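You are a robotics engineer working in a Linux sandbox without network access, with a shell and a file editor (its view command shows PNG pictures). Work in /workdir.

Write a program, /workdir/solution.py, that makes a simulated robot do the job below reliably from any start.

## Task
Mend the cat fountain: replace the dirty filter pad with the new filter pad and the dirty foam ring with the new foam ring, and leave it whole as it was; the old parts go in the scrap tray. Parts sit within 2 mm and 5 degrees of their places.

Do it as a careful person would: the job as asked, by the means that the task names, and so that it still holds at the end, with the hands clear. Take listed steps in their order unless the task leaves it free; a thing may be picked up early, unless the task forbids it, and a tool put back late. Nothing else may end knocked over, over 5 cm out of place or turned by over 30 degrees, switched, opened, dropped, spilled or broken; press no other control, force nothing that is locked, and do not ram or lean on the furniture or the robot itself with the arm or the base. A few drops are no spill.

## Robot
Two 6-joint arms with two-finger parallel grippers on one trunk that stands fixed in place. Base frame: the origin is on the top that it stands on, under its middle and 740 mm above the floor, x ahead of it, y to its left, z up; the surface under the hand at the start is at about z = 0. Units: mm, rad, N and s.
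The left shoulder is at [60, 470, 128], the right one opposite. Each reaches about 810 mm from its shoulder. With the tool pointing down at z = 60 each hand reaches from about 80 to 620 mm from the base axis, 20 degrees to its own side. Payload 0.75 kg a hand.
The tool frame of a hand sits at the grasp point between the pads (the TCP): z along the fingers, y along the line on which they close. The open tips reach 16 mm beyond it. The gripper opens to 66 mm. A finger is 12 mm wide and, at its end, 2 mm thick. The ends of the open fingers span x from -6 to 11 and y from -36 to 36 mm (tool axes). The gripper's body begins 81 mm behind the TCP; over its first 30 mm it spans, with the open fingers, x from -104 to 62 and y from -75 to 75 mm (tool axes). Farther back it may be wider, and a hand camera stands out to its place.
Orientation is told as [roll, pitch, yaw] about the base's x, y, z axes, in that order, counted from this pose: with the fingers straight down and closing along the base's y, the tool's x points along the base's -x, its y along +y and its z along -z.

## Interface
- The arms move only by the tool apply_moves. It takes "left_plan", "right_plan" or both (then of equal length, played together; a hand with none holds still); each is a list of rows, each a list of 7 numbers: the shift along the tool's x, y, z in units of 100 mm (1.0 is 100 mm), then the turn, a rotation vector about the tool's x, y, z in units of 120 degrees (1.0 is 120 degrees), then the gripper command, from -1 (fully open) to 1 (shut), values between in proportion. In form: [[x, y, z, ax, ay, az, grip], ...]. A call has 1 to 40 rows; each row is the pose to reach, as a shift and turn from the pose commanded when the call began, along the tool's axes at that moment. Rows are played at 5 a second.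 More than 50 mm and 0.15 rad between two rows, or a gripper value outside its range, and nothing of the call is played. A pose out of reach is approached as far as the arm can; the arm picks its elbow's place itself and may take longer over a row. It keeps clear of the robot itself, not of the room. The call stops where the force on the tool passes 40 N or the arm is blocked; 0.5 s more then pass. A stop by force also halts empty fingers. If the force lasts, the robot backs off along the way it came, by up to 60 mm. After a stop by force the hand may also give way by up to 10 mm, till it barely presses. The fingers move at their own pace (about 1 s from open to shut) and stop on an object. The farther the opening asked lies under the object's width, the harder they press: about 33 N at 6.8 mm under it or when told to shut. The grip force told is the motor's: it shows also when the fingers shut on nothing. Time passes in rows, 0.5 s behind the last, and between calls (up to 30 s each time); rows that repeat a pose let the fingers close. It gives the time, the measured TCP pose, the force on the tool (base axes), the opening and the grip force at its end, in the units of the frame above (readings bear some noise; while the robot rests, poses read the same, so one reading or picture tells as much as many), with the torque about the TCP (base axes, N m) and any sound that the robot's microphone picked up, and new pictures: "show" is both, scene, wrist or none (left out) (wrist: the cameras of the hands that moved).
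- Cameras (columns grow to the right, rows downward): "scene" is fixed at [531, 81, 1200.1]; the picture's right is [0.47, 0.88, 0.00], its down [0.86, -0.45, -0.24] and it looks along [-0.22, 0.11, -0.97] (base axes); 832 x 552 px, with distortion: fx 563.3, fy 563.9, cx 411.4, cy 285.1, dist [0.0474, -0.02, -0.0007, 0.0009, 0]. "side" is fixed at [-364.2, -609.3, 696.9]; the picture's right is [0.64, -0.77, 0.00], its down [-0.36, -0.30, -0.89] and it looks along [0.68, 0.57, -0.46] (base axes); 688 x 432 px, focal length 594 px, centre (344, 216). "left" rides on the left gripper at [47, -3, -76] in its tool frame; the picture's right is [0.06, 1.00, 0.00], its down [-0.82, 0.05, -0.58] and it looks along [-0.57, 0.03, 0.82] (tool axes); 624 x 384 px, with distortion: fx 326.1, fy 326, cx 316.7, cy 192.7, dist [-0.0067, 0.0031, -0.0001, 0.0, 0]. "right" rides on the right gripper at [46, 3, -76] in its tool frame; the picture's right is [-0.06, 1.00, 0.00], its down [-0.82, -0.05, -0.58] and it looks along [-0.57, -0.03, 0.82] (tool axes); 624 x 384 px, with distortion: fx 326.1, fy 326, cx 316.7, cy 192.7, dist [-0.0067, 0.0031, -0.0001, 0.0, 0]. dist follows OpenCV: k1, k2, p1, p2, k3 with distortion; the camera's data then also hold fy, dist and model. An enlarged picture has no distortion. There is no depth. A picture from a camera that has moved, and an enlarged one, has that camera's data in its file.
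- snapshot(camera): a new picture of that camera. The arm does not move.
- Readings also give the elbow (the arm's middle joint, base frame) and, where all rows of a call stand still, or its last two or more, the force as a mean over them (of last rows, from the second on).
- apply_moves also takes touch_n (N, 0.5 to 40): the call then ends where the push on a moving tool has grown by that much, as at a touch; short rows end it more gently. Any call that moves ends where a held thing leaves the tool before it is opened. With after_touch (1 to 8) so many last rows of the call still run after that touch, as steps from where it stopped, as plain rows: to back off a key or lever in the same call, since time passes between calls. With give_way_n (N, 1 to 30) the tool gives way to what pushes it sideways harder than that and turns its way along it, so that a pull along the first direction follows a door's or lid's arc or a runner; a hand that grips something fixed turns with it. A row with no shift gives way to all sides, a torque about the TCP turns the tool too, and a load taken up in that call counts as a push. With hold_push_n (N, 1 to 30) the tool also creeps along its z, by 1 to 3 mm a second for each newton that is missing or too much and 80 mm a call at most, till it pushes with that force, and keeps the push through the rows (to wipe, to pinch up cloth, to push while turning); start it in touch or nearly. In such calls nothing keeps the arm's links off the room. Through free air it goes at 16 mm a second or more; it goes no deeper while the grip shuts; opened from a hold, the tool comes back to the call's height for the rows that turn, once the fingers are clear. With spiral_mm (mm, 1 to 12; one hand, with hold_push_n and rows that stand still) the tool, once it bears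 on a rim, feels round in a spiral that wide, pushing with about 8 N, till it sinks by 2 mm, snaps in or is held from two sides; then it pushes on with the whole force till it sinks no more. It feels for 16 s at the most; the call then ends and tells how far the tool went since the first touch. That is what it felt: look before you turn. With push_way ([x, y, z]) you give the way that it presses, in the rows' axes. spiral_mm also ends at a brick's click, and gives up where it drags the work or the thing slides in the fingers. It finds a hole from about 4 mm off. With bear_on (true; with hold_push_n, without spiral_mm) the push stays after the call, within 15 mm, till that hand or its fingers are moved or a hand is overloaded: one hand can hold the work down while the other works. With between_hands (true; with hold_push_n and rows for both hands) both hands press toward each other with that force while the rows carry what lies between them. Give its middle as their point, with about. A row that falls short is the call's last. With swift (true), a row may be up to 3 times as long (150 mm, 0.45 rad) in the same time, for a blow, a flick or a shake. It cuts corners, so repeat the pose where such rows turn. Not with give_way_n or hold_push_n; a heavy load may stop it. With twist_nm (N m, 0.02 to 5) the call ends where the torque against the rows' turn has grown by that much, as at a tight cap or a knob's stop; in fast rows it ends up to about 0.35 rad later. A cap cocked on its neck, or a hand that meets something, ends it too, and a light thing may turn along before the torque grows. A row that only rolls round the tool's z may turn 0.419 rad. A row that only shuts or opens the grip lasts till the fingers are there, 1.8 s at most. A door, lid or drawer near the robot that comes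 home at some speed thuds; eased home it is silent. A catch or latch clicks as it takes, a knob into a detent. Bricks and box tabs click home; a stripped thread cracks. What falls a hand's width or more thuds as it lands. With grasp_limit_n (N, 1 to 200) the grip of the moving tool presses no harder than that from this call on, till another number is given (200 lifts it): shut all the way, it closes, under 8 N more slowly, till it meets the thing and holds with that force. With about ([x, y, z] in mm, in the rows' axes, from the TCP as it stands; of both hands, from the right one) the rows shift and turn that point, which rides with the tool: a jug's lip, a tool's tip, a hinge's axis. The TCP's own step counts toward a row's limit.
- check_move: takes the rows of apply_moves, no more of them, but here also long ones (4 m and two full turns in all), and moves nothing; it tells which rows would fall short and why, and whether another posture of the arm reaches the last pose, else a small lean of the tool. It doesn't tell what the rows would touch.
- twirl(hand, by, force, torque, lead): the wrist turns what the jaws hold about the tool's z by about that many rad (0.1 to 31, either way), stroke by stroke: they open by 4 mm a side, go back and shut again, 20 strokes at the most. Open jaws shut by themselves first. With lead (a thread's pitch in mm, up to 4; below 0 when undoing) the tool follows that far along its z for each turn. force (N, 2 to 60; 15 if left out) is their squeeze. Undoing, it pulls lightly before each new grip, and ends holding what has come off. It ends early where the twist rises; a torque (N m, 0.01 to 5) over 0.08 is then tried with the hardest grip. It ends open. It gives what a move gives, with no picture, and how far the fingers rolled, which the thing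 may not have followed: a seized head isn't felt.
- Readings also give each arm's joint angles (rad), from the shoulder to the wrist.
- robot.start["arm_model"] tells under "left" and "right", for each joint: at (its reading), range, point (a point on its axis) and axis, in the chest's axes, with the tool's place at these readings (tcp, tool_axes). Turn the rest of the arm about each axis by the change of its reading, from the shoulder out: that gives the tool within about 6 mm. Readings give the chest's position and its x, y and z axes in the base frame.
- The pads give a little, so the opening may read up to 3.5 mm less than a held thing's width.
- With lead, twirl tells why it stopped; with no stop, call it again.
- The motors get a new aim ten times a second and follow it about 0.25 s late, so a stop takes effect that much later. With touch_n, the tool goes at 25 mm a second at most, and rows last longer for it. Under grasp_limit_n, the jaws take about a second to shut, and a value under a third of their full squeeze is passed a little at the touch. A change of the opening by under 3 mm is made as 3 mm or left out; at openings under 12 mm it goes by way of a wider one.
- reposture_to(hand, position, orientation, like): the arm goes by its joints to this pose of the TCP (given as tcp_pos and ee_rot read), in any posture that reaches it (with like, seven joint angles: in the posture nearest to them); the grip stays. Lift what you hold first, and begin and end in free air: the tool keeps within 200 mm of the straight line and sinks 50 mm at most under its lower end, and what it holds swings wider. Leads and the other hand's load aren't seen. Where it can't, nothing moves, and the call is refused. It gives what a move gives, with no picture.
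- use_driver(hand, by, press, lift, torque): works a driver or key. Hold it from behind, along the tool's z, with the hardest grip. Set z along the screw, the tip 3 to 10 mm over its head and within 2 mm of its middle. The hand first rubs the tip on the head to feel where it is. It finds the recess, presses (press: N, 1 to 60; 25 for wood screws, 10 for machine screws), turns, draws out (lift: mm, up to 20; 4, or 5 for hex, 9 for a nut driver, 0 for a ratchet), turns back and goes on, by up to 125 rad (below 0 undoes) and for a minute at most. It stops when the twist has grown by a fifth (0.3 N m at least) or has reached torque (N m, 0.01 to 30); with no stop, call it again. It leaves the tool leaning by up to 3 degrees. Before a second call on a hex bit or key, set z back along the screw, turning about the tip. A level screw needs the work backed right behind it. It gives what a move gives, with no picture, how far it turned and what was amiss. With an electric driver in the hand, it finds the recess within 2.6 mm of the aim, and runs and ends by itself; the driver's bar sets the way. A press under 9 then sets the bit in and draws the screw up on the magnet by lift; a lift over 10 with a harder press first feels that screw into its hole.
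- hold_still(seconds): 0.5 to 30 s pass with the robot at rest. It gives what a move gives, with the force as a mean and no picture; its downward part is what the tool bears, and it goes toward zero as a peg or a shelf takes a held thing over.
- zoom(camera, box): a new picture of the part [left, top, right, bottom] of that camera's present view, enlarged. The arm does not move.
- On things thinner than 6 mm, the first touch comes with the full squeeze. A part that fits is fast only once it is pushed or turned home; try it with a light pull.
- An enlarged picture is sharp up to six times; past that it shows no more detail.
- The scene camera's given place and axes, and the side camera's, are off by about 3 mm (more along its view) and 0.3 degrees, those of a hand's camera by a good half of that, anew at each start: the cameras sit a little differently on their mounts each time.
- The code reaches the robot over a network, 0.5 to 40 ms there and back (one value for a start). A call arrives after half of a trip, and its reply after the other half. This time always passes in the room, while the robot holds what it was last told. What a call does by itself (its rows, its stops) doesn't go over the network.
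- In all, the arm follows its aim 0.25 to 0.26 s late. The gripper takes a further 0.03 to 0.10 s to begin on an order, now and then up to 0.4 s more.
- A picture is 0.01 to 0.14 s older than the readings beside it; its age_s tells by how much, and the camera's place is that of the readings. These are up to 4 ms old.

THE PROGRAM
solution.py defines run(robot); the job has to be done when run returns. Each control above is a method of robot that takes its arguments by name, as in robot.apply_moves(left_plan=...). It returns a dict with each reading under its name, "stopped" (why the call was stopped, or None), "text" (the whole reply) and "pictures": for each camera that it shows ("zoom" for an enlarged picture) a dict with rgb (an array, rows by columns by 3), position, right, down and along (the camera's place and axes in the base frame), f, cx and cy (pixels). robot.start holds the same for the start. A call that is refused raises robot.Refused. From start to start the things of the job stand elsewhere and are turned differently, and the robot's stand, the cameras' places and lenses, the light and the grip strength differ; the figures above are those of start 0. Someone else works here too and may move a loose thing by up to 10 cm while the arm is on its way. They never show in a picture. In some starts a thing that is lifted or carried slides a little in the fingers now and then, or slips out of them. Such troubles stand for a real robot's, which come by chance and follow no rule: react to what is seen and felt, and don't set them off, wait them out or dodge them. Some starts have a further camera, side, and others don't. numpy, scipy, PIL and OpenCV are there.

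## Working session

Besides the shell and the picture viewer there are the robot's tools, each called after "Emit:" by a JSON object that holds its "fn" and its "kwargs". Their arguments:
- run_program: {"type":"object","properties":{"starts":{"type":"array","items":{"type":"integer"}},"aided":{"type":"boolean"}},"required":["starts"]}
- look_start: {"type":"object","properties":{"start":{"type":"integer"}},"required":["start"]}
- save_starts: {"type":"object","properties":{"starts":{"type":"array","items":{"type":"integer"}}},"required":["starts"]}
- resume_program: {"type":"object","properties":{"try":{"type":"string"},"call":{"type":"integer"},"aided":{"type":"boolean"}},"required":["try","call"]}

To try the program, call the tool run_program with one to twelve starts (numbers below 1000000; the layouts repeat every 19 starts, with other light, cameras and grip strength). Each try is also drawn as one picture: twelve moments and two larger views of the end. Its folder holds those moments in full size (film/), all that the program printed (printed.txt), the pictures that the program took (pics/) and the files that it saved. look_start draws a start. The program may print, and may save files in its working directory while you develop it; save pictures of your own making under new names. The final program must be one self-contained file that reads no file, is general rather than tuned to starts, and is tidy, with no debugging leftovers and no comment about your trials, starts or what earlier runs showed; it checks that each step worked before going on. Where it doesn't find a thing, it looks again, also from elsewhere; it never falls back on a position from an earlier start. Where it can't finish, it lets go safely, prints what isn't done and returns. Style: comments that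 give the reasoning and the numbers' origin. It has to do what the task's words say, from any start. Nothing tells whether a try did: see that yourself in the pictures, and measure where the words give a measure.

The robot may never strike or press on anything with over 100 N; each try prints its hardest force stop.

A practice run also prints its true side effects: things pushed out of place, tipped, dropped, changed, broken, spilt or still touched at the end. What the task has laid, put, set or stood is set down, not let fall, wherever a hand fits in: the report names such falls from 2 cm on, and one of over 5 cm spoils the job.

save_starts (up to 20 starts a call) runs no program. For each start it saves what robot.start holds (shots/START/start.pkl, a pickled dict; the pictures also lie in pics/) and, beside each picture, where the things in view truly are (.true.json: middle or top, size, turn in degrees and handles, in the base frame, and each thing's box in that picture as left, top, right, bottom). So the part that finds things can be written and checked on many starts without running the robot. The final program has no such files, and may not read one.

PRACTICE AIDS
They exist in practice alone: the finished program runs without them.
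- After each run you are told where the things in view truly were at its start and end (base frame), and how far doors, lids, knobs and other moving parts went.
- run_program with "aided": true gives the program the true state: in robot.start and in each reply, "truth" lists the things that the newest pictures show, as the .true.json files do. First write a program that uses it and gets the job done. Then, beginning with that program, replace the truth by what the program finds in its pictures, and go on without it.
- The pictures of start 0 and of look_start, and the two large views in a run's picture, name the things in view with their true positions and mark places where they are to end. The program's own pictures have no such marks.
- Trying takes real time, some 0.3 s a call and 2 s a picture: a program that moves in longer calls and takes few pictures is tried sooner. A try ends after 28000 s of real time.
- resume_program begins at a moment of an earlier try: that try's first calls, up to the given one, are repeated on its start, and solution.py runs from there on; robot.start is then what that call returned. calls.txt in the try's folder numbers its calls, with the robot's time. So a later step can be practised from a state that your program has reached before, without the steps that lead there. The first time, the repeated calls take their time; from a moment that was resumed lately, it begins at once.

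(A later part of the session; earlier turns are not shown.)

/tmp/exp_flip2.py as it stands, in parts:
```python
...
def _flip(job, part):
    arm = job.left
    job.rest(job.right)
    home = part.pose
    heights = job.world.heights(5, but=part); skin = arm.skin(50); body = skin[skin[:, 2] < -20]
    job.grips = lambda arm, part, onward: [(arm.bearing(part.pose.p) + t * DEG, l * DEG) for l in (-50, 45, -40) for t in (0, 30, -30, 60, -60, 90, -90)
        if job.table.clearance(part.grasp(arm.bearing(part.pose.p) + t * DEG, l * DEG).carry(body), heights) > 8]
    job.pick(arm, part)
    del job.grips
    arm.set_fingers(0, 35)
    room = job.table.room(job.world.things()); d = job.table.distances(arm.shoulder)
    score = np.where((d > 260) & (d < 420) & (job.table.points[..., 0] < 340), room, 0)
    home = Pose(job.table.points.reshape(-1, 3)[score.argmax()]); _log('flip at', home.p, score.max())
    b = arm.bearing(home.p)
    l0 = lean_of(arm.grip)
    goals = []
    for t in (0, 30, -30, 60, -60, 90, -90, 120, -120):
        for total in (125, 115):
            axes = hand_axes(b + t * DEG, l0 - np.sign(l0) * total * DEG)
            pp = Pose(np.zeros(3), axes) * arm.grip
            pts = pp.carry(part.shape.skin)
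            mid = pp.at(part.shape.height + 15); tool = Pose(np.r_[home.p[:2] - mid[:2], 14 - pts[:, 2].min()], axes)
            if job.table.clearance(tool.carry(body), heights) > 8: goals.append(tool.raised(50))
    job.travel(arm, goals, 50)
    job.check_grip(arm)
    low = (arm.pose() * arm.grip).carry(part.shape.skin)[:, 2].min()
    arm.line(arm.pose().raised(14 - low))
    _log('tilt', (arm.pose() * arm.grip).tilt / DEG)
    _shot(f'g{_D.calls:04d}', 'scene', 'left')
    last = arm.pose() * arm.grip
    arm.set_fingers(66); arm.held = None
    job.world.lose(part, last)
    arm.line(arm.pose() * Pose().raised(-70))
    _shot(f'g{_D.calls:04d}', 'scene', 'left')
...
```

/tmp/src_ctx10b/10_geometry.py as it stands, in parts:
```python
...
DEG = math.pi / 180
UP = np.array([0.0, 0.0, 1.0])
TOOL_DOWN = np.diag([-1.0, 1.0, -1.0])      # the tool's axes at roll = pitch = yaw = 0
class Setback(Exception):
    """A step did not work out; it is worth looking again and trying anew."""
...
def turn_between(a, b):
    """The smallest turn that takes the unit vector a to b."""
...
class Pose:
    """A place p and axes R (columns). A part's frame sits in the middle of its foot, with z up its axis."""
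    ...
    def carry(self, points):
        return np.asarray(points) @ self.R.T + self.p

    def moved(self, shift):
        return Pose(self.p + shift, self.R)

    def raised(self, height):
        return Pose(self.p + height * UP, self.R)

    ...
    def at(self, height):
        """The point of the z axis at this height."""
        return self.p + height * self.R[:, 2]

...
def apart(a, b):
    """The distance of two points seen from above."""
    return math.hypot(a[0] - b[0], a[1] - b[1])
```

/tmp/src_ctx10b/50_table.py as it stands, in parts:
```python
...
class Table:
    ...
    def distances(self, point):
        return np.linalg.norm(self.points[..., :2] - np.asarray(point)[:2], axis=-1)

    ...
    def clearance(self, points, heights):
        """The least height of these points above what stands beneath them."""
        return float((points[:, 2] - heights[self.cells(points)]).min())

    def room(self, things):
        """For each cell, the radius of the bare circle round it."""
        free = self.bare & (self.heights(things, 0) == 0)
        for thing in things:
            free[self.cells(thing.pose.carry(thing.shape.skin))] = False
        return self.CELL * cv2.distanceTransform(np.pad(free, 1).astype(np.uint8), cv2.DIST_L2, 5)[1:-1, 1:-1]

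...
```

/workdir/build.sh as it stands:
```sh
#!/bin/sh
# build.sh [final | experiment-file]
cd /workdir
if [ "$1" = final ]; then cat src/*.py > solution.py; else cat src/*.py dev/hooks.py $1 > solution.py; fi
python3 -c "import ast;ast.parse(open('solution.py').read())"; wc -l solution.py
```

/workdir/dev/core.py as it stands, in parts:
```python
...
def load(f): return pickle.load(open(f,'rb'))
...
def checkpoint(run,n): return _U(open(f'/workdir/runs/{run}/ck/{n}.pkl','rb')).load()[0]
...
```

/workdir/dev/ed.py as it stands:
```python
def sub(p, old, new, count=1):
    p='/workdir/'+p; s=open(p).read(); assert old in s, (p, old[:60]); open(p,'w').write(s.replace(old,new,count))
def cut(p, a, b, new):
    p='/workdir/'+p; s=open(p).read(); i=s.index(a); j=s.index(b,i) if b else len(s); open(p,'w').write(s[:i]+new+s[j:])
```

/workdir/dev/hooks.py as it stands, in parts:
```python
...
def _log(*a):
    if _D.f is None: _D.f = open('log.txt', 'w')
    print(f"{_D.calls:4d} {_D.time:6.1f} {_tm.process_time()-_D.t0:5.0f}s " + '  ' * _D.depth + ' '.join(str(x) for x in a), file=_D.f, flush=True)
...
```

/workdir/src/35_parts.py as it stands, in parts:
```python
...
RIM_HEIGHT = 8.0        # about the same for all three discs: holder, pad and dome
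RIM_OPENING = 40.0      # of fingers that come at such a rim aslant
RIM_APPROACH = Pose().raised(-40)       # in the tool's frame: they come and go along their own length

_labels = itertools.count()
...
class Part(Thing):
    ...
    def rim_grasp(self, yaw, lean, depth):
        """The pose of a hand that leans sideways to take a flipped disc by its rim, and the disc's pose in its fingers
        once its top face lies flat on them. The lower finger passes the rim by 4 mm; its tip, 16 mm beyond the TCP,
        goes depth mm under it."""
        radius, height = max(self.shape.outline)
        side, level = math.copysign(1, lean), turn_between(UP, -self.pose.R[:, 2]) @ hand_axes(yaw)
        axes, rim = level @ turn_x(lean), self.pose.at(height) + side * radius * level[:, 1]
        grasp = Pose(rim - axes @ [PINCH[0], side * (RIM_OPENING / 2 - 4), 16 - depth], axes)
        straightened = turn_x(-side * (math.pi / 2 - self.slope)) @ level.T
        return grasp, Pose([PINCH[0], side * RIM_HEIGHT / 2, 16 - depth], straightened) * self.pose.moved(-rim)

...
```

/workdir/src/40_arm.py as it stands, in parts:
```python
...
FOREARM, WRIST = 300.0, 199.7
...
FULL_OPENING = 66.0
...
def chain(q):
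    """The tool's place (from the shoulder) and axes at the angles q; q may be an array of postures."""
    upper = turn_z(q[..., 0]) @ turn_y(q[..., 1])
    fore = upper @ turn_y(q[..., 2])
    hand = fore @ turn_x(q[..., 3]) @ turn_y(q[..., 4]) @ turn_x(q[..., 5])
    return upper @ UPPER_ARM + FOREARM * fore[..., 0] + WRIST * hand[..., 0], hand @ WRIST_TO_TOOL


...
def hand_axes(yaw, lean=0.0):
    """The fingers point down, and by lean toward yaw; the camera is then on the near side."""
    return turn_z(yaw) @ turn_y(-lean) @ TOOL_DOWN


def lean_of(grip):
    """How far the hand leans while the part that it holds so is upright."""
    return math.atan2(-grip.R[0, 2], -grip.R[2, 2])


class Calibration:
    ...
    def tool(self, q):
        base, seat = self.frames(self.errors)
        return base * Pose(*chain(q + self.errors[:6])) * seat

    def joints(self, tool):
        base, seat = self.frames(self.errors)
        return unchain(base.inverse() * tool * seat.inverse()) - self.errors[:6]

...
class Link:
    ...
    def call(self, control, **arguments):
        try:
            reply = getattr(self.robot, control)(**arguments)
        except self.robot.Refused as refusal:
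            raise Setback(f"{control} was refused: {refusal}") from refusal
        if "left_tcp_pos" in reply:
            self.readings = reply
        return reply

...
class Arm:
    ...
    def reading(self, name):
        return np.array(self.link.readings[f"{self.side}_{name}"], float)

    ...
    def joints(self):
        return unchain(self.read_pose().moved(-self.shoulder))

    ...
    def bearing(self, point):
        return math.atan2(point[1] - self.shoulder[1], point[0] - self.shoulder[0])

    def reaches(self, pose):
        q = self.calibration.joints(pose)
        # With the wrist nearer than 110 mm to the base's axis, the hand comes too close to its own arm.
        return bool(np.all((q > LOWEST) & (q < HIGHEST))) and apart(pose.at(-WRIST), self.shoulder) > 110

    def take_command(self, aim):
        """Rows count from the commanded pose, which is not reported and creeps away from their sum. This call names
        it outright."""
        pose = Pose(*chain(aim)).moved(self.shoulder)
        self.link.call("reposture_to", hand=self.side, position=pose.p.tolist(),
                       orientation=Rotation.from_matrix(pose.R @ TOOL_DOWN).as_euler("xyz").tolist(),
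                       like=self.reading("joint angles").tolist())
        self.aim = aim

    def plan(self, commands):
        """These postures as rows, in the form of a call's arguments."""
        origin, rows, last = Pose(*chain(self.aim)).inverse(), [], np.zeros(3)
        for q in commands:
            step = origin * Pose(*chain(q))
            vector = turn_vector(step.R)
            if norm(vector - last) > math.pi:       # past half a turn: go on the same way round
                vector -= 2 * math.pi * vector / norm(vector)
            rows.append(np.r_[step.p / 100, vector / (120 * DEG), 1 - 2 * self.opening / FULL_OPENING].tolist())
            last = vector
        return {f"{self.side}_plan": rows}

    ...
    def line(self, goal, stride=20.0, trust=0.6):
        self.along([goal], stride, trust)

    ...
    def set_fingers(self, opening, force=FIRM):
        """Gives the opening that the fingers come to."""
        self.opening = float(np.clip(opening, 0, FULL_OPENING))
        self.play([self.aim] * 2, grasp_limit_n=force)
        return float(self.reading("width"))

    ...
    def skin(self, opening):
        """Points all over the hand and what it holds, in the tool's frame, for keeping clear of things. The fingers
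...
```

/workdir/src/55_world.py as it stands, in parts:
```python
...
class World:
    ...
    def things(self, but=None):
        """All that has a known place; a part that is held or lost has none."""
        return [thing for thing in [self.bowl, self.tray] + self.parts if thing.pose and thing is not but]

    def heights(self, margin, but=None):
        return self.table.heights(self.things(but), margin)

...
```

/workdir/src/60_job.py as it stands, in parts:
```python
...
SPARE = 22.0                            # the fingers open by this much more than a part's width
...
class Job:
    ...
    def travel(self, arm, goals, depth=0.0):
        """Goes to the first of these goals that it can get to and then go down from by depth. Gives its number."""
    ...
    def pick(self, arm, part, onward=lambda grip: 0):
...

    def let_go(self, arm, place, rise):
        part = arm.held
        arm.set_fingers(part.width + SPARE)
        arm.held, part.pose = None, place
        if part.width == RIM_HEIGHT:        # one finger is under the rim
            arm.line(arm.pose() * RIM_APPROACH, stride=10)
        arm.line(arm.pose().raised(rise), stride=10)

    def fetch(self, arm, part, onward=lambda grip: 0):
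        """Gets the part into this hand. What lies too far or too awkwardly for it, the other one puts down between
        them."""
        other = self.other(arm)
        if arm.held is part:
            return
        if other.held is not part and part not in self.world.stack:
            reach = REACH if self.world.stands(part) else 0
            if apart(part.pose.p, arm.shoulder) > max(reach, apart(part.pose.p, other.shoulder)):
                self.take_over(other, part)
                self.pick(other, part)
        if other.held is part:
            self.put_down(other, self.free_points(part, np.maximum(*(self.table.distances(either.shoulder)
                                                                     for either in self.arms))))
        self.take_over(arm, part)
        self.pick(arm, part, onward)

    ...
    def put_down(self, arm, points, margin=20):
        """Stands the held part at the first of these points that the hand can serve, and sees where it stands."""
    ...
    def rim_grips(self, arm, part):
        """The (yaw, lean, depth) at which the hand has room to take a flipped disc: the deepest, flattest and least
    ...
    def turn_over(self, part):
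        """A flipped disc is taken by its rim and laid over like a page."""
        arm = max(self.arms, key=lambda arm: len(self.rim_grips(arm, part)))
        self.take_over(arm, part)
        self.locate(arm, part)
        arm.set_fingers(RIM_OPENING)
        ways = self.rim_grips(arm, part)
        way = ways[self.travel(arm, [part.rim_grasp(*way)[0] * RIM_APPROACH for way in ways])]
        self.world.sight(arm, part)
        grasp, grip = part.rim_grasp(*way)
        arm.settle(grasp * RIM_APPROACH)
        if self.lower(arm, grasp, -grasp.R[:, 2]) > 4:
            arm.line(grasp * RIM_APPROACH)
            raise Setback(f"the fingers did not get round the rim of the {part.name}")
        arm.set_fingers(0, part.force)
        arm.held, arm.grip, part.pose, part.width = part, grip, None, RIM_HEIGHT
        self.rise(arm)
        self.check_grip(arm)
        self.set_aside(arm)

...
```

```bash
cd /workdir; cat > /tmp/e.py <<'EOF'
import sys; sys.path.insert(0,'dev')
from ed import *
cut('src/60_job.py', '    def let_go(self, arm, place, rise):', '    def fetch(self, arm, part', '''    def let_go(self, arm, place, rise):
        part, by_rim = arm.held, arm.held.width == RIM_HEIGHT
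        arm.set_fingers(FULL_OPENING if by_rim else part.width + SPARE)
        arm.held, part.pose = None, place
        if by_rim:      # it lies on the lower finger, which dips to the table, half way upright, and draws back
            fingers = arm.pose().R[:, 2]
            pose = Pose(arm.pose().p - 60 * fingers, turn_between(fingers, fingers - UP) @ arm.pose().R)
            arm.line(pose.raised(3 - pose.carry(arm.skin(FULL_OPENING))[:, 2].min()), stride=8)
        arm.line(arm.pose().raised(rise), stride=10)

''')
sub('src/35_parts.py', '''RIM_APPROACH = Pose().raised(-40)       # in the tool's frame: they come and go along their own length
''', '', 1)
sub('src/60_job.py', '''        ways = self.rim_grips(arm, part)
''', '''        ways, back = self.rim_grips(arm, part), Pose().raised(-40)      # the last 40 mm go along the fingers
''', 1)
sub('src/60_job.py', "* RIM_APPROACH", "* back", 3)
sub('src/40_arm.py', '''        self.link.call("reposture_to", hand=self.side, position=pose.p.tolist(),
                       orientation=Rotation.from_matrix(pose.R @ TOOL_DOWN).as_euler("xyz").tolist(),
                       like=self.reading("joint angles").tolist())
        self.aim = aim
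''', '''        stopped = self.link.call("reposture_to", hand=self.side, position=pose.p.tolist(),
                                 orientation=Rotation.from_matrix(pose.R @ TOOL_DOWN).as_euler("xyz").tolist(),
                                 like=self.reading("joint angles").tolist())["stopped"]
        self.aim = self.joints() if stopped else aim
        if stopped:
            raise Setback(f"the {self.side} arm was stopped: {stopped}")
''', 1)
EOF
python3 /tmp/e.py; grep -n "def turn_between" -A8 src/10_geometry.py; sed -i 's/Pose().raised(-70))/Pose().raised(-130))/' /tmp/exp_flip2.py; grep -c "stopped" runs/060_start620001/printed.txt
(cat /tmp/exp_flip2.py; echo "_CK, _WHAT = '064_start620003/ck/336.pkl', ['dome', 'holder']") > /tmp/x.py; ./build.sh /tmp/x.py
```

```text
73:def turn_between(a, b):
74-    """The smallest turn that takes the unit vector a to b."""
75-    axis = np.cross(a, b)
76-    size = norm(axis)
77-    if size < 1e-9:
78-        return np.eye(3) if a @ b > 0 else turn_x(math.pi)
79-    return turn(axis / size * math.atan2(size, a @ b))
80-
81-
0
2324 solution.py
```

```bash
cd /workdir; sed -i 's/The smallest turn that takes the unit vector a to b./The smallest turn that takes the direction a to b./' src/10_geometry.py; (cat /tmp/exp_flip2.py; echo "_CK, _WHAT = '064_start620003/ck/336.pkl', ['dome', 'holder']") > /tmp/x.py; ./build.sh /tmp/x.py
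```

```text
2324 solution.py
```

Emit:
{"fn": "resume_program", "kwargs": {"try": "064_start620003", "call": 336, "aided": true}}

```text
start 620003: the program ran to its end; ended at 703 s after 147 calls; force stops 0; side effects: cf sieve is still touched; picture: runs/067_start620003/film.png
truly, at the start (base frame, mm): cat fountain bowl middle [185.0, 95.0, 69.0], turned -90.0 degrees; foam ring middle [213.0, 261.0, 13.0], turned -168.0 degrees; filter pad middle [283.0, 533.0, 11.0], turned 51.0 degrees; steel dome middle [185.0, 95.0, 98.0], turned -90.0 degrees; flower spout middle [185.0, 95.0, 139.0], turned -90.0 degrees; scrap tray top [390.0, -120.0, 4.0], turned -90.0 degrees; leaflet middle [540.0, 243.0, 133.0], turned -91.0 degrees
truly, at the end (base frame, mm): cat fountain bowl middle [185.0, 95.0, 69.0], turned -90.0 degrees; foam ring middle [213.0, 261.0, 13.0], turned -168.0 degrees; pump cage middle [185.0, 95.0, 37.0], turned -90.0 degrees; filter holder middle [468.0, 600.0, 41.0], turned -3.0 degrees; filter pad middle [283.0, 533.0, 11.0], turned 51.0 degrees; steel dome middle [150.0, 711.0, 24.0], turned -54.0 degrees; flower spout middle [331.0, 140.0, 17.0], turned -40.0 degrees; dirty filter pad middle [389.0, -160.0, 15.0], turned -136.0 degrees; scrap tray top [390.0, -120.0, 4.0], turned -90.0 degrees; leaflet middle [547.0, 242.0, 133.0], turned -92.0 degrees
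<run_path>.NoWay: the left arm has no way there
calls 483 time 703 cpu 406
```

```bash
cd /workdir; dev/lg 067 336 900 'search|SYNC|GAUGE|SUPPORT|along|add True| rest |locate|sight |rim_grips|rise|take_over|check_grip left|set_fingers .66|put_down|review|= 0.00|= False|discover|= True|set_aside|lower|!! [rts]' | cut -c1-130 | head -80
```

```text
336 insist . test
338 recover test
338 trace steel dome
339 TRUTH steel dome [364. 361. 28.] 141.0 -> [361. 360. 27.] 145.0 tilt 151
355 trace (v002,v003,v004) steel dome [385.03 367.84] 89.50
355 turn_over steel dome
360 set_fingers (40.0,) -> 41.4 gf0.0
375 TRUTH steel dome [362. 359. 27.] 144.0 -> [370. 342. 27.] 147.0 tilt 151
375 set_fingers (0, 15.0) -> 0.0 gf1.5
380 set_fingers (0, 15.0) -> 0.0 gf1.5
383 set_fingers (30.0,) -> 29.9 gf0.1
385 !! check_grip Setback the steel dome has slipped out
387 recover the steel dome has slipped out
387 trace steel dome
404 trace (v009,v010,v011) steel dome [392.68 348.86] 89.50
404 turn_over steel dome
409 set_fingers (40.0,) -> 38.9 gf0.0
422 TRUTH steel dome [371. 341. 27.] 147.0 -> [373. 338. 27.] 147.0 tilt 151
424 TRUTH steel dome [373. 337. 27.] 147.0 -> [373. 327. 31.] 144.0 tilt 148
424 set_fingers (0, 15.0) -> 13.3 gf14.8
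429 set_fingers (0, 15.0) -> 13.3 gf14.8
431 = grip pinch[-0. 7.53 71.11] axis[0. 54.17 18.65] true[371. 326. 52.] foot-24.0 tilt148 yaw144.0
437 set_fingers (0, 15.0) -> 11.5 gf15.2
439 = grip pinch[-0. 7.53 71.11] axis[0. 54.17 18.65] true[163. 705. 82.] foot-32.0 tilt60 yaw-71.0
448 let_go left <[170. 705. 0.] tilt0.0 yaw101.6> 45
452 TRUTH steel dome [145. 715. 46.] -54.0 -> [150. 711. 24.] -54.0 tilt 0
460 recover test
460 insist . steel dome
460 park steel dome
460 pick left filter holder
465 set_fingers (49.0,) -> 47.9 gf0.0
479 TRUTH filter holder [467. 598. 17.] -4.0 -> [469. 597. 17.] -3.0 tilt 0
479 set_fingers (0, 15.0) -> 26.3 gf14.9
479 lift left filter holder 0.83
481 = grip pinch[0.24 0.13 -0.62] axis[-40.39 0.15 -40.64] true[467. 598. 39.] foot22.0 tilt0 yaw-4.0
482 set_fingers (0, 35) -> 25.9 gf25.1
482 flip at [335. 350. 0.] 120.0
483 Traceback (most recent call last):
```

```bash
cd /workdir; cat > /tmp/e.py <<'EOF'
import sys; sys.path.insert(0,'dev')
from ed import *
sub('src/35_parts.py', '''        once its top face lies flat on them. The lower finger passes the rim by 4 mm; its tip, 16 mm beyond the TCP,
        goes depth mm under it."""
''', '''        once its top face lies flat on them. The lower fingertip, 16 mm beyond the TCP, goes depth mm under the rim and
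        passes it by 7 mm less than that: deep down, both fingers then meet the disc at the same time."""
''', 1)
sub('src/35_parts.py', "side * (RIM_OPENING / 2 - 4), 16 - depth], axes)", "side * (RIM_OPENING / 2 - depth + 7), 16 - depth], axes)", 1)
EOF
python3 /tmp/e.py; python3 - <<'EOF'
s=open('/tmp/exp_flip2.py').read()
s=s.replace("    home = part.pose\n","""    room = job.table.room(job.world.things()); d = job.table.distances(arm.shoulder)
    score = np.where((d > 260) & (d < 400) & (job.table.points[..., 0] < 340), room, 0)
    job.pick(arm, part); job.put_down(arm, [job.table.points.reshape(-1, 3)[score.argmax()]])
    home = part.pose
""")
s=s.replace("""    room = job.table.room(job.world.things()); d = job.table.distances(arm.shoulder)
    score = np.where((d > 260) & (d < 420) & (job.table.points[..., 0] < 340), room, 0)
    home = Pose(job.table.points.reshape(-1, 3)[score.argmax()]); _log('flip at', home.p, score.max())
""","")
open('/tmp/exp_flip2.py','w').write(s)
EOF
(cat /tmp/exp_flip2.py; echo "_CK, _WHAT = '064_start620003/ck/336.pkl', ['dome', 'holder']") > /tmp/x.py; ./build.sh /tmp/x.py
```

```text
2324 solution.py
```

Emit:
{"fn": "resume_program", "kwargs": {"try": "064_start620003", "call": 336, "aided": true}}

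```text
start 620003: the program ran to its end; ended at 746 s after 190 calls; force stops 0; side effects: none; picture: runs/068_start620003/film.png
truly, at the start (base frame, mm): cat fountain bowl middle [185.0, 95.0, 69.0], turned -90.0 degrees; foam ring middle [213.0, 261.0, 13.0], turned -168.0 degrees; filter pad middle [283.0, 533.0, 11.0], turned 51.0 degrees; steel dome middle [185.0, 95.0, 98.0], turned -90.0 degrees; flower spout middle [185.0, 95.0, 139.0], turned -90.0 degrees; scrap tray top [390.0, -120.0, 4.0], turned -90.0 degrees; leaflet middle [540.0, 243.0, 133.0], turned -91.0 degrees
truly, at the end (base frame, mm): cat fountain bowl middle [185.0, 95.0, 69.0], turned -90.0 degrees; foam ring middle [202.0, 259.0, 13.0], turned -167.0 degrees; pump cage middle [185.0, 95.0, 37.0], turned -90.0 degrees; filter holder middle [305.0, 291.0, 17.0], turned 146.0 degrees; filter pad middle [283.0, 535.0, 11.0], turned 51.0 degrees; steel dome middle [208.0, 686.0, 24.0], turned -60.0 degrees; flower spout middle [331.0, 140.0, 17.0], turned -40.0 degrees; dirty filter pad middle [389.0, -160.0, 15.0], turned -136.0 degrees; scrap tray top [390.0, -120.0, 4.0], turned -90.0 degrees; leaflet middle [547.0, 242.0, 133.0], turned -92.0 degrees; scrap tray middle [390.0, -120.0, 15.0], turned -90.0 degrees
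<run_path>.DeadEnd: reposture_to was refused: it found no way there; nothing moved
calls 516 time 746 cpu 466
```

```bash
cd /workdir; dev/lg 068 336 900 'search|SYNC|GAUGE|SUPPORT|along|add True| rest |locate|sight |rim_grips|rise|take_over|check_grip left|set_fingers .66|put_down|review|= 0.00|= False|discover|= True|set_aside|lower|!! [rts]' | cut -c1-130 | head -80
```

```text
336 insist . test
338 recover test
338 trace steel dome
339 TRUTH steel dome [364. 361. 28.] 141.0 -> [361. 360. 27.] 145.0 tilt 151
355 trace (v002,v003,v004) steel dome [385.03 367.84] 89.50
368 trace (v005,v006,v007) steel dome [373.51 355.79 93.93] 130
368 turn_over steel dome
373 set_fingers (40.0,) -> 41.4 gf0.1
389 TRUTH steel dome [362. 361. 27.] 144.0 -> [368. 350. 46.] 143.0 tilt 170
389 set_fingers (0, 15.0) -> 8.6 gf17.7
394 set_fingers (0, 15.0) -> 8.6 gf17.8
396 = grip pinch[0. 7.53 71.11] axis[0. 54.17 18.65] true[366. 350. 81.] foot41.0 tilt169 yaw143.0
402 set_fingers (0, 15.0) -> 7.6 gf14.8
404 = grip pinch[0. 7.53 71.11] axis[0. 54.17 18.65] true[160. 710. 106.] foot12.0 tilt40 yaw-65.0
413 let_go left <[170. 705. 0.] tilt0.0 yaw96.2> 45
417 TRUTH steel dome [162. 711. 46.] -60.0 -> [221. 682. 28.] -58.0 tilt 3
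418 TRUTH steel dome [221. 682. 28.] -58.0 -> [210. 686. 44.] -60.0 tilt 16
422 TRUTH steel dome [210. 686. 44.] -60.0 -> [208. 686. 24.] -60.0 tilt 0
427 insist . steel dome
427 park steel dome
427 pick left filter holder
432 set_fingers (49.0,) -> 47.9 gf0.0
445 set_fingers (0, 15.0) -> 24.5 gf15.2
445 lift left filter holder 0.30
447 = grip pinch[-1.1 0.09 -1.] axis[-0.02 0.11 -57.3] true[465. 597. 34.] foot15.0 tilt1 yaw-4.0
452 = grip pinch[-1.08 0.09 -1.03] axis[0.01 0.11 -57.3] true[331. 350. 75.] foot58.0 tilt0 yaw-45.0
461 let_go left <[335. 350. 0.] tilt0.0 yaw45.5> 45
462 set_fingers (49.0,) -> 49.7 gf0.0
464 pick left filter holder
469 set_fingers (49.0,) -> 49.7 gf0.0
484 set_fingers (0, 15.0) -> 26.3 gf15.2
484 lift left filter holder 0.11
486 = grip pinch[-1.75 0.34 1.03] axis[-40.44 0.44 -40.59] true[331. 351. 42.] foot24.0 tilt0 yaw-45.0
487 set_fingers (0, 35) -> 25.9 gf25.4
491 = grip pinch[-1.66 0.16 0.87] axis[-40.4 0.3 -40.63] true[327. 378. 130.] foot24.0 tilt115 yaw168.0
492 tilt 115.13721592686258
495 TRUTH filter pad [283. 533. 11.] 51.0 -> [283. 535. 11.] 51.0 tilt 0
496 TRUTH foam ring [213. 261. 13.] -168.0 -> [202. 259. 13.] -167.0 tilt 0
496 TRUTH filter holder [318. 403. 45.] 161.0 -> [306. 295. 19.] 146.0 tilt 168
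498 insist . test
500 recover test
501 TRUTH filter holder [307. 296. 19.] 146.0 -> [306. 293. 18.] 146.0 tilt 173
501 trace filter holder
503 recover reposture_to was refused: it found no way there; nothing moved
504 trace filter holder
506 recover reposture_to was refused: it found no way there; nothing moved
507 trace filter holder
509 recover reposture_to was refused: it found no way there; nothing moved
510 trace filter holder
510 recover reposture_to was refused: it found no way there; nothing moved
511 trace filter holder
511 recover reposture_to was refused: it found no way there; nothing moved
512 trace filter holder
512 recover reposture_to was refused: it found no way there; nothing moved
513 trace filter holder
513 recover reposture_to was refused: it found no way there; nothing moved
514 trace filter holder
514 recover reposture_to was refused: it found no way there; nothing moved
515 trace filter holder
515 recover reposture_to was refused: it found no way there; nothing moved
516 trace filter holder
516 !! insist DeadEnd reposture_to was refused: it found no way there; nothing moved
516 Traceback (most recent call last):
```

```bash
cd /workdir; grep -l "reposture_to was refused" runs/*/log.txt | head; dev/lg 068 493 504 'search|GAUGE' | cut -c1-170 | head -16; grep -n "take_command" src/*.py; grep -n "class Setback" -B2 -A14 src/*.py | head -30
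```

```text
runs/068_start620003/log.txt
495 TRUTH filter pad [283. 533. 11.] 51.0 -> [283. 535. 11.] 51.0 tilt 0
495 set_fingers (66,) -> 65.9 gf0.0
496 TRUTH foam ring [213. 261. 13.] -168.0 -> [202. 259. 13.] -167.0 tilt 0
496 TRUTH filter holder [318. 403. 45.] 161.0 -> [306. 295. 19.] 146.0 tilt 168
496 along <H[345.01 241.98 122.79] lean70.4 yaw-84> off[0. 0.61 -1.36] [-0.01 -0.06 -0.22] F[-8.6 12.6 0.2] w65.9
498 insist . test
500 recover test
500 rise left
501 TRUTH filter holder [307. 296. 19.] 146.0 -> [306. 293. 18.] 146.0 tilt 173
501 along <H[345.02 242.59 131.4] lean70.4 yaw-84> off[0.35 -0.23 -8.86] [0.24 0.11 0.05] F[2.2 -4.2 -3.8] w65.9
501 rise right
501 trace filter holder
501 rest left
501 !! rest Setback reposture_to was refused: it found no way there; nothing moved
501 !! trace Setback reposture_to was refused: it found no way there; nothing moved
501 !! recover Setback reposture_to was refused: it found no way there; nothing moved
src/40_arm.py:218:    def take_command(self, aim):
src/60_job.py:39:        arm.take_command(arm.aim)
src/60_job.py:47:                        arm.take_command(arm.joints())
src/10_geometry.py-26-
src/10_geometry.py-27-
src/10_geometry.py:28:class Setback(Exception):
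src/10_geometry.py-29-    """A step did not work out; it is worth looking again and trying anew."""
src/10_geometry.py-30-
src/10_geometry.py-31-
src/10_geometry.py-32-class NoWay(Setback):
src/10_geometry.py-33-    """The arm cannot get to any of the poses in question."""
src/10_geometry.py-34-
src/10_geometry.py-35-
src/10_geometry.py-36-class DeadEnd(Exception):
src/10_geometry.py-37-    """The job cannot go on."""
src/10_geometry.py-38-
src/10_geometry.py-39-
src/10_geometry.py-40-# ---------------------------------------------------------------- geometry
src/10_geometry.py-41-
src/10_geometry.py-42-def turn(vector):
```

```bash
cd /workdir; cat > /tmp/e.py <<'EOF'
import sys; sys.path.insert(0,'dev')
from ed import *
sub('src/10_geometry.py', '''class DeadEnd(Exception):''', '''class Refusal(Setback):
    """The robot did not accept a call, and nothing has moved."""


class DeadEnd(Exception):''', 1)
sub('src/40_arm.py', 'raise Setback(f"{control} was refused', 'raise Refusal(f"{control} was refused', 1)
cut('src/40_arm.py', '    def take_command(self, aim):', '    def plan(self, commands):', '''    def take_command(self, aim):
        """Rows count from the commanded pose, which is not reported and creeps away from their sum. This call names
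        it outright. At the edge of the arm's range it is refused; the next rows lead away from there without it."""
        pose = Pose(*chain(aim)).moved(self.shoulder)
        with contextlib.suppress(Refusal):
            stopped = self.link.call("reposture_to", hand=self.side, position=pose.p.tolist(),
                                     orientation=Rotation.from_matrix(pose.R @ TOOL_DOWN).as_euler("xyz").tolist(),
                                     like=self.reading("joint angles").tolist())["stopped"]
            self.aim = self.joints() if stopped else aim
            if stopped:
                raise Setback(f"the {self.side} arm was stopped: {stopped}")

''')
EOF
python3 /tmp/e.py; ls runs/068*/ck | sort -n | tail -4;  (cat /tmp/exp_flip2.py; echo "_CK, _WHAT = '068_start620003/ck/498.pkl', ['holder']") > /tmp/x.py; ./build.sh /tmp/x.py
```

```text
513.pkl
514.pkl
515.pkl
516.pkl
2329 solution.py
```

Emit:
{"fn": "resume_program", "kwargs": {"try": "068_start620003", "call": 498, "aided": true}}

```text
start 620003: the program ran to its end; ended at 753 s after 30 calls; force stops 0; side effects: none; picture: runs/069_start620003/film.png
truly, at the start (base frame, mm): cat fountain bowl middle [185.0, 95.0, 69.0], turned -90.0 degrees; foam ring middle [213.0, 261.0, 13.0], turned -168.0 degrees; filter pad middle [283.0, 533.0, 11.0], turned 51.0 degrees; steel dome middle [185.0, 95.0, 98.0], turned -90.0 degrees; flower spout middle [185.0, 95.0, 139.0], turned -90.0 degrees; scrap tray top [390.0, -120.0, 4.0], turned -90.0 degrees; leaflet middle [540.0, 243.0, 133.0], turned -91.0 degrees
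truly, at the end (base frame, mm): cat fountain bowl middle [185.0, 95.0, 69.0], turned -90.0 degrees; foam ring middle [213.0, 261.0, 13.0], turned -168.0 degrees; pump cage middle [185.0, 95.0, 37.0], turned -90.0 degrees; filter holder middle [324.0, 288.0, 61.0], turned 164.0 degrees; filter pad middle [283.0, 534.0, 11.0], turned 51.0 degrees; steel dome middle [209.0, 687.0, 24.0], turned -60.0 degrees; flower spout middle [323.0, 158.0, 17.0], turned -38.0 degrees; dirty filter pad middle [389.0, -160.0, 15.0], turned -136.0 degrees; scrap tray top [390.0, -120.0, 4.0], turned -90.0 degrees; leaflet middle [547.0, 242.0, 133.0], turned -92.0 degrees; scrap tray middle [390.0, -120.0, 15.0], turned -90.0 degrees
<run_path>.DeadEnd: the left arm has no way there
calls 518 time 753 cpu 2
```

```bash
cd /workdir; dev/lg 069 498 900 'search|SYNC|GAUGE|SUPPORT|along|add True| rest |locate|sight |rim_grips|rise|take_over|check_grip left|set_fingers .66|put_down|review|= 0.00|discover|set_aside|!! [rts]' | cut -c1-150 | head -60
```

```text
498 insist . test
499 TRUTH foam ring [202. 259. 13.] -167.0 -> [213. 261. 13.] -168.0 tilt 0
499 TRUTH filter holder [306. 296. 19.] 146.0 -> [341. 274. 66.] 167.0 tilt 115
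500 recover test
501 trace filter holder
503 recover the left arm has no way there
506 recover the left arm has no way there
509 recover the left arm has no way there
510 TRUTH filter holder [341. 272. 65.] 169.0 -> [340. 273. 64.] 168.0 tilt 117
512 recover the left arm has no way there
513 recover the left arm has no way there
514 recover the left arm has no way there
515 recover the left arm has no way there
516 TRUTH filter holder [339. 273. 64.] 167.0 -> [330. 281. 60.] 164.0 tilt 123
516 TRUTH flower spout [331. 140. 17.] -40.0 -> [323. 157. 17.] -38.0 tilt 0
516 recover the left arm has no way there
517 TRUTH filter holder [330. 281. 60.] 164.0 -> [329. 282. 62.] 165.0 tilt 120
517 recover the left arm has no way there
518 TRUTH filter holder [329. 282. 62.] 165.0 -> [324. 288. 61.] 164.0 tilt 121
518 !! insist DeadEnd the left arm has no way there
518 Traceback (most recent call last):
```

```bash
cd /workdir; sed -n 1,50p src/40_arm.py; cat dev/core.py | head -30; dev/lg 069 500 506 'search|GAUGE' | cut -c1-220 | head -24
```

```text
# ---------------------------------------------------------------- the arms
# Link sizes and ranges are those of robot.start["arm_model"], written as one chain that serves both arms:
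# base about z, shoulder and elbow about y, wrist about x, y and x.

UPPER_ARM = np.array([59.55, 0.0, 300.0])
FOREARM, WRIST = 300.0, 199.7
WRIST_TO_TOOL = np.array([[0.0, 0, 1], [0, 1, 0], [-1, 0, 0]])
LOWEST = np.array([-2.95, -1.75, -1.2, -2.9, 0.15, -2.9])       # the ranges, less a margin; the elbow never quite
HIGHEST = np.array([2.95, 1.17, 1.48, 2.9, 2.14, 2.9])          # straightens, and the wrist stays bent
FULL_OPENING = 66.0
PINCH = np.array([2.5, 0.0, 8.0])       # the middle of the fingertips' flat faces, in the tool's frame

# A finger as the hand's camera shows it, with y counted from its gripping face: the hulls of its blade and its
# carriage, and three edges near its tip.
FINGER_HULLS = [[(-2.5, 0, 16), (8, 0, 16), (8, 4.5, 16), (-2.5, 4.5, 16), (19, 5, -33), (19, 24, -33), (-27, 6, -58),
                 (-27, 26, -58), (19, 6, -58), (19, 26, -58)],
                list(itertools.product((-27, 27), (13, 42), (-50, -62))) + [(19, 10, -35), (19, 24, -35)]]
FINGER_EDGES = [((-2, 0.2, 15), (-14, 3.4, -20), 20), ((-1, 0.15, 16), (7, 0.15, 16), 6),
                ((7.85, 4.5, 15.3), (15.15, 18, -19), 20)]


def on_both_fingers(points, opening):
    points = np.array(points, float) + [0, opening / 2, 0]
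    return points, points * [1, -1, 1]


def chain(q):
    """The tool's place (from the shoulder) and axes at the angles q; q may be an array of postures."""
    upper = turn_z(q[..., 0]) @ turn_y(q[..., 1])
    fore = upper @ turn_y(q[..., 2])
    hand = fore @ turn_x(q[..., 3]) @ turn_y(q[..., 4]) @ turn_x(q[..., 5])
    return upper @ UPPER_ARM + FOREARM * fore[..., 0] + WRIST * hand[..., 0], hand @ WRIST_TO_TOOL


def unchain(pose):
    """The angles that put the tool at this pose (from the shoulder), elbow up. Too far a pose gives a straight arm."""
    wrist = pose.at(-WRIST)
    upper, span = norm(UPPER_ARM), norm(wrist)
    lift = math.atan2(wrist[2], math.hypot(wrist[0], wrist[1]))
    at_shoulder = math.acos(np.clip((upper ** 2 + span ** 2 - FOREARM ** 2) / (2 * upper * span), -1, 1))
    at_wrist = math.acos(np.clip((FOREARM ** 2 + span ** 2 - upper ** 2) / (2 * FOREARM * span), -1, 1))
    base, fore = math.atan2(wrist[1], wrist[0]), at_wrist - lift
    shoulder = math.atan2(UPPER_ARM[2], UPPER_ARM[0]) - lift - at_shoulder
    rest = (turn_z(base) @ turn_y(fore)).T @ pose.R @ WRIST_TO_TOOL.T
    return np.array([base, shoulder, fore - shoulder, math.atan2(rest[1, 0], -rest[2, 0]),
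                     math.acos(np.clip(rest[0, 0], -1, 1)), math.atan2(rest[0, 1], rest[0, 2])])


import pickle,glob,json,sys,time
from PIL import Image
for f in sorted(glob.glob('/workdir/src/*.py')): exec(compile(open(f).read(),f,'exec'))
np.set_printoptions(precision=2,suppress=True,linewidth=170)
def load(f): return pickle.load(open(f,'rb'))
def overlay(view,model,pose,k=1,img=None,crop=False):
    v=cv2.resize(view.rgb,None,fx=k,fy=k,interpolation=cv2.INTER_CUBIC) if img is None else img
    p,t=model.visible_edges(view,pose)
    if len(p)==0: return v
    px,n=pixels_and_normals(view,pose,p,t); o,s=edge_candidates(view,px,n,3)
    good=((s>0)&(abs(o)<0.9)).any(1)
    for q,g in zip(px,good): cv2.circle(v,tuple(int(round(x)) for x in (q+0.5)*k-0.5),0 if k<2 else 1,(0,255,0) if g else (255,0,0),-1)
    if crop:
        a=np.maximum(px.min(0)*k-20,0).astype(int); b=(px.max(0)*k+20).astype(int); v=v[a[1]:b[1],a[0]:b[0]]
    return v
def sheet(ims,out,cols=3,w=600,h=None):
    h=h or int(w*0.62); W=Image.new('RGB',(w*cols,h*((len(ims)+cols-1)//cols)))
    for k,i in enumerate(ims):
        i=Image.fromarray(i); s=min(w/i.width,h/i.height); W.paste(i.resize((max(1,int(i.width*s)),max(1,int(i.height*s))),Image.LANCZOS),(w*(k%cols),h*(k//cols)))
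    W.save(out)
def truths(s): return {t['name']:t for f in glob.glob(f'/workdir/shots/{s}/pics/*.true.json') for t in json.load(open(f))['things']}
def searches(run):
    out=[]
    with open(f'/workdir/runs/{run}/searches.pkl','rb') as f:
        while True:
            try: out.append(pickle.load(f))
            except EOFError: return out
def revive(run,r):
    rgb=cv2.imread(f"/workdir/runs/{run}/v/{r['tag']}.png")[...,::-1]
    p,R=r['cam']; v=View(dict(rgb=rgb,position=p,right=R[:,0],down=R[:,1],along=R[:,2],f=r['focal'][0],fy=r['focal'][1],cx=r['centre'][0]+.5,cy=r['centre'][1]+.5,dist=r['dist']))
500 recover test
500 rise left
501 along <H[344.71 242.25 131.77] lean70.7 yaw-84> off[0.09 -0.2 -10.52] [-0. -0.04 0.01] F[-8.4 12.3 0.8] w65.9
501 rise right
501 trace filter holder
501 rest left
501 SYNC [0. 0. 0.] [0. 0. 0.] 0.0
501 !! rest NoWay the left arm has no way there
501 !! trace NoWay the left arm has no way there
501 !! recover NoWay the left arm has no way there
503 recover the left arm has no way there
503 rise left
504 along <H[344.8 242.05 131.7] lean70.7 yaw-84> off[0.12 -0.24 -13.05] [0.29 0.15 -0.03] F[-6.6 9.5 0.3] w65.9
504 rest left
504 SYNC [0. 0. 0.] [0. 0. 0.] 0.0
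504 !! rest NoWay the left arm has no way there
504 !! recover NoWay the left arm has no way there
506 recover the left arm has no way there
506 rise left
```

```bash
cd /workdir; sed -n 30,60p dev/core.py | cut -c1-160; cat > /tmp/t.py <<'EOF'
import os; os.chdir('/workdir'); exec(open('dev/core.py').read())
job = checkpoint('069_start620003', 498)
job = job[0] if isinstance(job, tuple) else job
a = job.left
print(a.joints(), a.aim, a.reading('joint angles'), a.pose().p, apart(a.pose().at(-WRIST), a.shoulder))
import pickle
s = pickle.load(open(sorted(glob.glob('shots/*/start.pkl'))[0],'rb'))
print(s['arm_model']['left']['range'])
EOF
python3 /tmp/t.py
```

```text
    p,R=r['cam']; v=View(dict(rgb=rgb,position=p,right=R[:,0],down=R[:,1],along=R[:,2],f=r['focal'][0],fy=r['focal'][1],cx=r['centre'][0]+.5,cy=r['centre'][1]+.
    v.hidden=cv2.imdecode(r['hidden'],0); v.joints=r['joints']
    m=Model([(Shape(**s),Pose(*p)) for s,p in r['bodies']],[(Shape(**s),Pose(*p)) for s,p in r['others']])
    return v,m
def show(run,tags,out='/tmp/m.png',cols=3,w=620,k=2,crop=False,which=-1):
    S=searches(run); ims=[]
    for t in tags:
        r=[r for r in S if r['tag']==t][which]; v,m=revive(run,r); ims.append(overlay(v,m,Pose(*r['pose']),k,crop=crop))
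    sheet(ims,out,cols,w)
class _U(pickle.Unpickler):
    def persistent_load(self,k): return None if k=='robot' else globals()[k]
def checkpoint(run,n): return _U(open(f'/workdir/runs/{run}/ck/{n}.pkl','rb')).load()[0]
def mapimg(job,margin=0,k=3):
    h=job.world.heights(margin); t=job.table
    img=cv2.applyColorMap(np.clip(h,0,255).astype(np.uint8),cv2.COLORMAP_JET)[...,::-1].copy()
    img[(h==0)&t.bare]=(40,90,40); img[(h==0)&~t.bare]=(90,90,90)
    return cv2.resize(img,None,fx=k,fy=k,interpolation=cv2.INTER_NEAREST)
def mappx(job,p,k=3):
    i=(np.asarray(p)[:2]-job.table.CORNER)/5+0.5; return (int(i[1]*k),int(i[0]*k))
def stream(path):
    out=[]
    with open(path,'rb') as f:
        while True:
            try: out.append(pickle.load(f))
            except EOFError: return out
def joints(run,a=0,b=9999):
    for r in stream(f'/workdir/runs/{run}/joints.pkl'):
        if a<=r['call']<=b:
            f=lambda x:' '.join(f'{v/DEG:5.2f}' for v in x)
            print(r['call'],'go',' '.join(f'{v/DEG:6.1f}' for v in r['want']-r['q0']),'| aim-q',f(r['aim']-r['q']),'| err',f(r['q']-r['want']))
def picture_at(run,call):
[-0.94  0.7  -0.25  0.58  2.19  0.63] [-0.94  0.7  -0.27  0.59  2.2   0.63] [ 0.94  0.7   0.    1.32 -0.58  2.19 -0.63] [344.71 242.25 121.24] 515.482150970517
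[[-3.05433, 3.05433], [-1.81514, 1.22173], [0.0, 0.0], [0.03491, 3.10669], [-3.05433, 3.05433], [-1.8326, 2.19911], [-3.05433, 3.05433]]
```

```bash
cd /workdir; python3 - <<'EOF'
s=open('/tmp/exp_flip2.py').read()
s=s.replace("if job.table.clearance(tool.carry(body), heights) > 8: goals","if job.table.clearance(tool.carry(body), heights) > 8 and arm.reaches((tool * Pose().raised(-110)).raised(80)) and job.table.clearance((tool * Pose().raised(-110)).carry(skin), heights) > 5: goals")
s=s.replace("Pose().raised(-130))", "Pose().raised(-110))")
s=s.replace("    job.pick(arm, part); job.put_down","    if apart(part.pose.p, arm.shoulder) > 400: job.pick(arm, part); job.put_down")
open('/tmp/exp_flip2.py','w').write(s)
EOF
ls runs/068*/ck | sort -n | head -12 | tr '\n' ' '; (cat /tmp/exp_flip2.py; echo "_CK, _WHAT = '068_start620003/ck/427.pkl', ['holder', 'new_pad']") > /tmp/x.py; ./build.sh /tmp/x.py
```

```text
336.pkl 338.pkl 396.pkl 427.pkl 447.pkl 498.pkl 501.pkl 504.pkl 507.pkl 510.pkl 511.pkl 512.pkl 2329 solution.py
```

Emit:
{"fn": "resume_program", "kwargs": {"try": "068_start620003", "call": 427, "aided": true}}

```text
start 620003: the program ran to its end; ended at 725 s after 68 calls; force stops 0; side effects: cf sieve is still touched; picture: runs/070_start620003/film.png
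truly, at the start (base frame, mm): cat fountain bowl middle [185.0, 95.0, 69.0], turned -90.0 degrees; foam ring middle [213.0, 261.0, 13.0], turned -168.0 degrees; filter pad middle [283.0, 533.0, 11.0], turned 51.0 degrees; steel dome middle [185.0, 95.0, 98.0], turned -90.0 degrees; flower spout middle [185.0, 95.0, 139.0], turned -90.0 degrees; scrap tray top [390.0, -120.0, 4.0], turned -90.0 degrees; leaflet middle [540.0, 243.0, 133.0], turned -91.0 degrees
truly, at the end (base frame, mm): cat fountain bowl middle [185.0, 95.0, 69.0], turned -90.0 degrees; foam ring middle [213.0, 261.0, 13.0], turned -168.0 degrees; pump cage middle [185.0, 95.0, 37.0], turned -90.0 degrees; filter holder middle [331.0, 350.0, 43.0], turned -44.0 degrees; filter pad middle [283.0, 533.0, 11.0], turned 51.0 degrees; steel dome middle [209.0, 687.0, 24.0], turned -60.0 degrees; flower spout middle [331.0, 140.0, 17.0], turned -40.0 degrees; dirty filter pad middle [389.0, -160.0, 15.0], turned -136.0 degrees; scrap tray top [390.0, -120.0, 4.0], turned -90.0 degrees; leaflet middle [547.0, 242.0, 133.0], turned -92.0 degrees
<run_path>.NoWay: the left arm has no way there
calls 495 time 725 cpu 2
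```

```bash
cd /workdir; dev/lg 070 427 900 'search|SYNC|GAUGE|SUPPORT|along|add True| rest |locate|sight |rim_grips|rise|take_over|check_grip left|set_fingers .66|put_down|review|= 0.00|discover|set_aside|!! [rts]|= True|lower|lift' | cut -c1-150 | head -60
```

```text
427 pick left filter holder
432 set_fingers (49.0,) -> 47.9 gf0.1
450 set_fingers (0, 15.0) -> 24.5 gf15.6
452 = grip pinch[1.24 0.05 0.08] axis[-0.27 0.02 -57.3] true[467. 599. 38.] foot21.0 tilt0 yaw-4.0
457 = grip pinch[1.23 0.06 0.08] axis[-0.27 0.03 -57.3] true[331. 350. 80.] foot62.0 tilt0 yaw-44.0
466 let_go left <[335. 350. 0.] tilt0.0 yaw45.6> 45
467 set_fingers (49.0,) -> 48.6 gf0.1
469 pick left filter holder
474 set_fingers (49.0,) -> 48.6 gf0.1
491 set_fingers (0, 15.0) -> 26.3 gf15.1
493 = grip pinch[-1.4 0.22 -0.96] axis[-40.04 0.23 -40.98] true[330. 350. 42.] foot25.0 tilt0 yaw-44.0
494 set_fingers (0, 35) -> 25.9 gf25.4
495 Traceback (most recent call last):
```

```bash
cd /workdir; python3 - <<'EOF'
s=open('/tmp/exp_flip2.py').read()
a=s.index("    b = arm.bearing(home.p)"); b=s.index("    job.travel(arm, goals, 50)")
s=s[:a]+'''    l0 = lean_of(arm.grip)
    goals = []; room = job.table.room(job.world.things()); heights = job.world.heights(5)
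    sites = job.table.points.reshape(-1, 3)[np.argsort(-room.ravel())[:12000:60]]
    for site in sites:
      if apart(site, arm.shoulder) > 620: continue
      b = arm.bearing(site)
      for t in range(-150, 151, 30):
        for total in (120,):
            axes = hand_axes(b + t * DEG, l0 - np.sign(l0) * total * DEG)
            pp = Pose(np.zeros(3), axes) * arm.grip
            pts = pp.carry(part.shape.skin)
            mid = pp.at(part.shape.height + 15); tool = Pose(np.r_[site[:2] - mid[:2], 14 - pts[:, 2].min()], axes)
            away = tool * Pose().raised(-110)
            if all(arm.reaches(p) for p in (tool, tool.raised(50), away, away.raised(80))) and min(job.table.clearance(tool.carry(body), heights), job.table.clearance(away.carry(skin), heights)) > 5: goals.append(tool.raised(50))
    _log('goals', len(goals))
'''+s[b:]
open('/tmp/exp_flip2.py','w').write(s)
EOF
(cat /tmp/exp_flip2.py; echo "_CK, _WHAT = '068_start620003/ck/427.pkl', ['holder', 'new_pad']") > /tmp/x.py; ./build.sh /tmp/x.py
```

```text
2334 solution.py
```

Emit:
{"fn": "resume_program", "kwargs": {"try": "068_start620003", "call": 427, "aided": true}}

```text
start 620003: the program ran to its end; ended at 718 s after 60 calls; force stops 0; side effects: cf sieve is still touched; picture: runs/071_start620003/film.png
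truly, at the start (base frame, mm): cat fountain bowl middle [185.0, 95.0, 69.0], turned -90.0 degrees; foam ring middle [213.0, 261.0, 13.0], turned -168.0 degrees; filter pad middle [283.0, 533.0, 11.0], turned 51.0 degrees; steel dome middle [185.0, 95.0, 98.0], turned -90.0 degrees; flower spout middle [185.0, 95.0, 139.0], turned -90.0 degrees; scrap tray top [390.0, -120.0, 4.0], turned -90.0 degrees; leaflet middle [540.0, 243.0, 133.0], turned -91.0 degrees
truly, at the end (base frame, mm): cat fountain bowl middle [185.0, 95.0, 69.0], turned -90.0 degrees; foam ring middle [213.0, 261.0, 13.0], turned -168.0 degrees; pump cage middle [185.0, 95.0, 37.0], turned -90.0 degrees; filter holder middle [332.0, 351.0, 44.0], turned -45.0 degrees; filter pad middle [283.0, 533.0, 11.0], turned 51.0 degrees; steel dome middle [209.0, 687.0, 24.0], turned -60.0 degrees; flower spout middle [331.0, 140.0, 17.0], turned -40.0 degrees; dirty filter pad middle [389.0, -160.0, 15.0], turned -136.0 degrees; scrap tray top [390.0, -120.0, 4.0], turned -90.0 degrees; leaflet middle [547.0, 242.0, 133.0], turned -92.0 degrees
<run_path>.NoWay: the left arm has no way there
calls 487 time 718 cpu 3
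```

```bash
cd /workdir; dev/lg 071 485 900 'search|SYNC|GAUGE|SUPPORT|along|add True| rest |locate|sight |rim_grips|rise|take_over|check_grip left|set_fingers .66|put_down|review|= 0.00|discover|set_aside|!! [rts]|= True|lower|lift' | cut -c1-150 | head -60
```

```text
485 = grip pinch[-1.75 0.23 0.11] axis[-40.11 0.29 -40.92] true[331. 351. 42.] foot24.0 tilt1 yaw-45.0
486 set_fingers (0, 35) -> 25.9 gf25.3
486 goals 0
487 Traceback (most recent call last):
```

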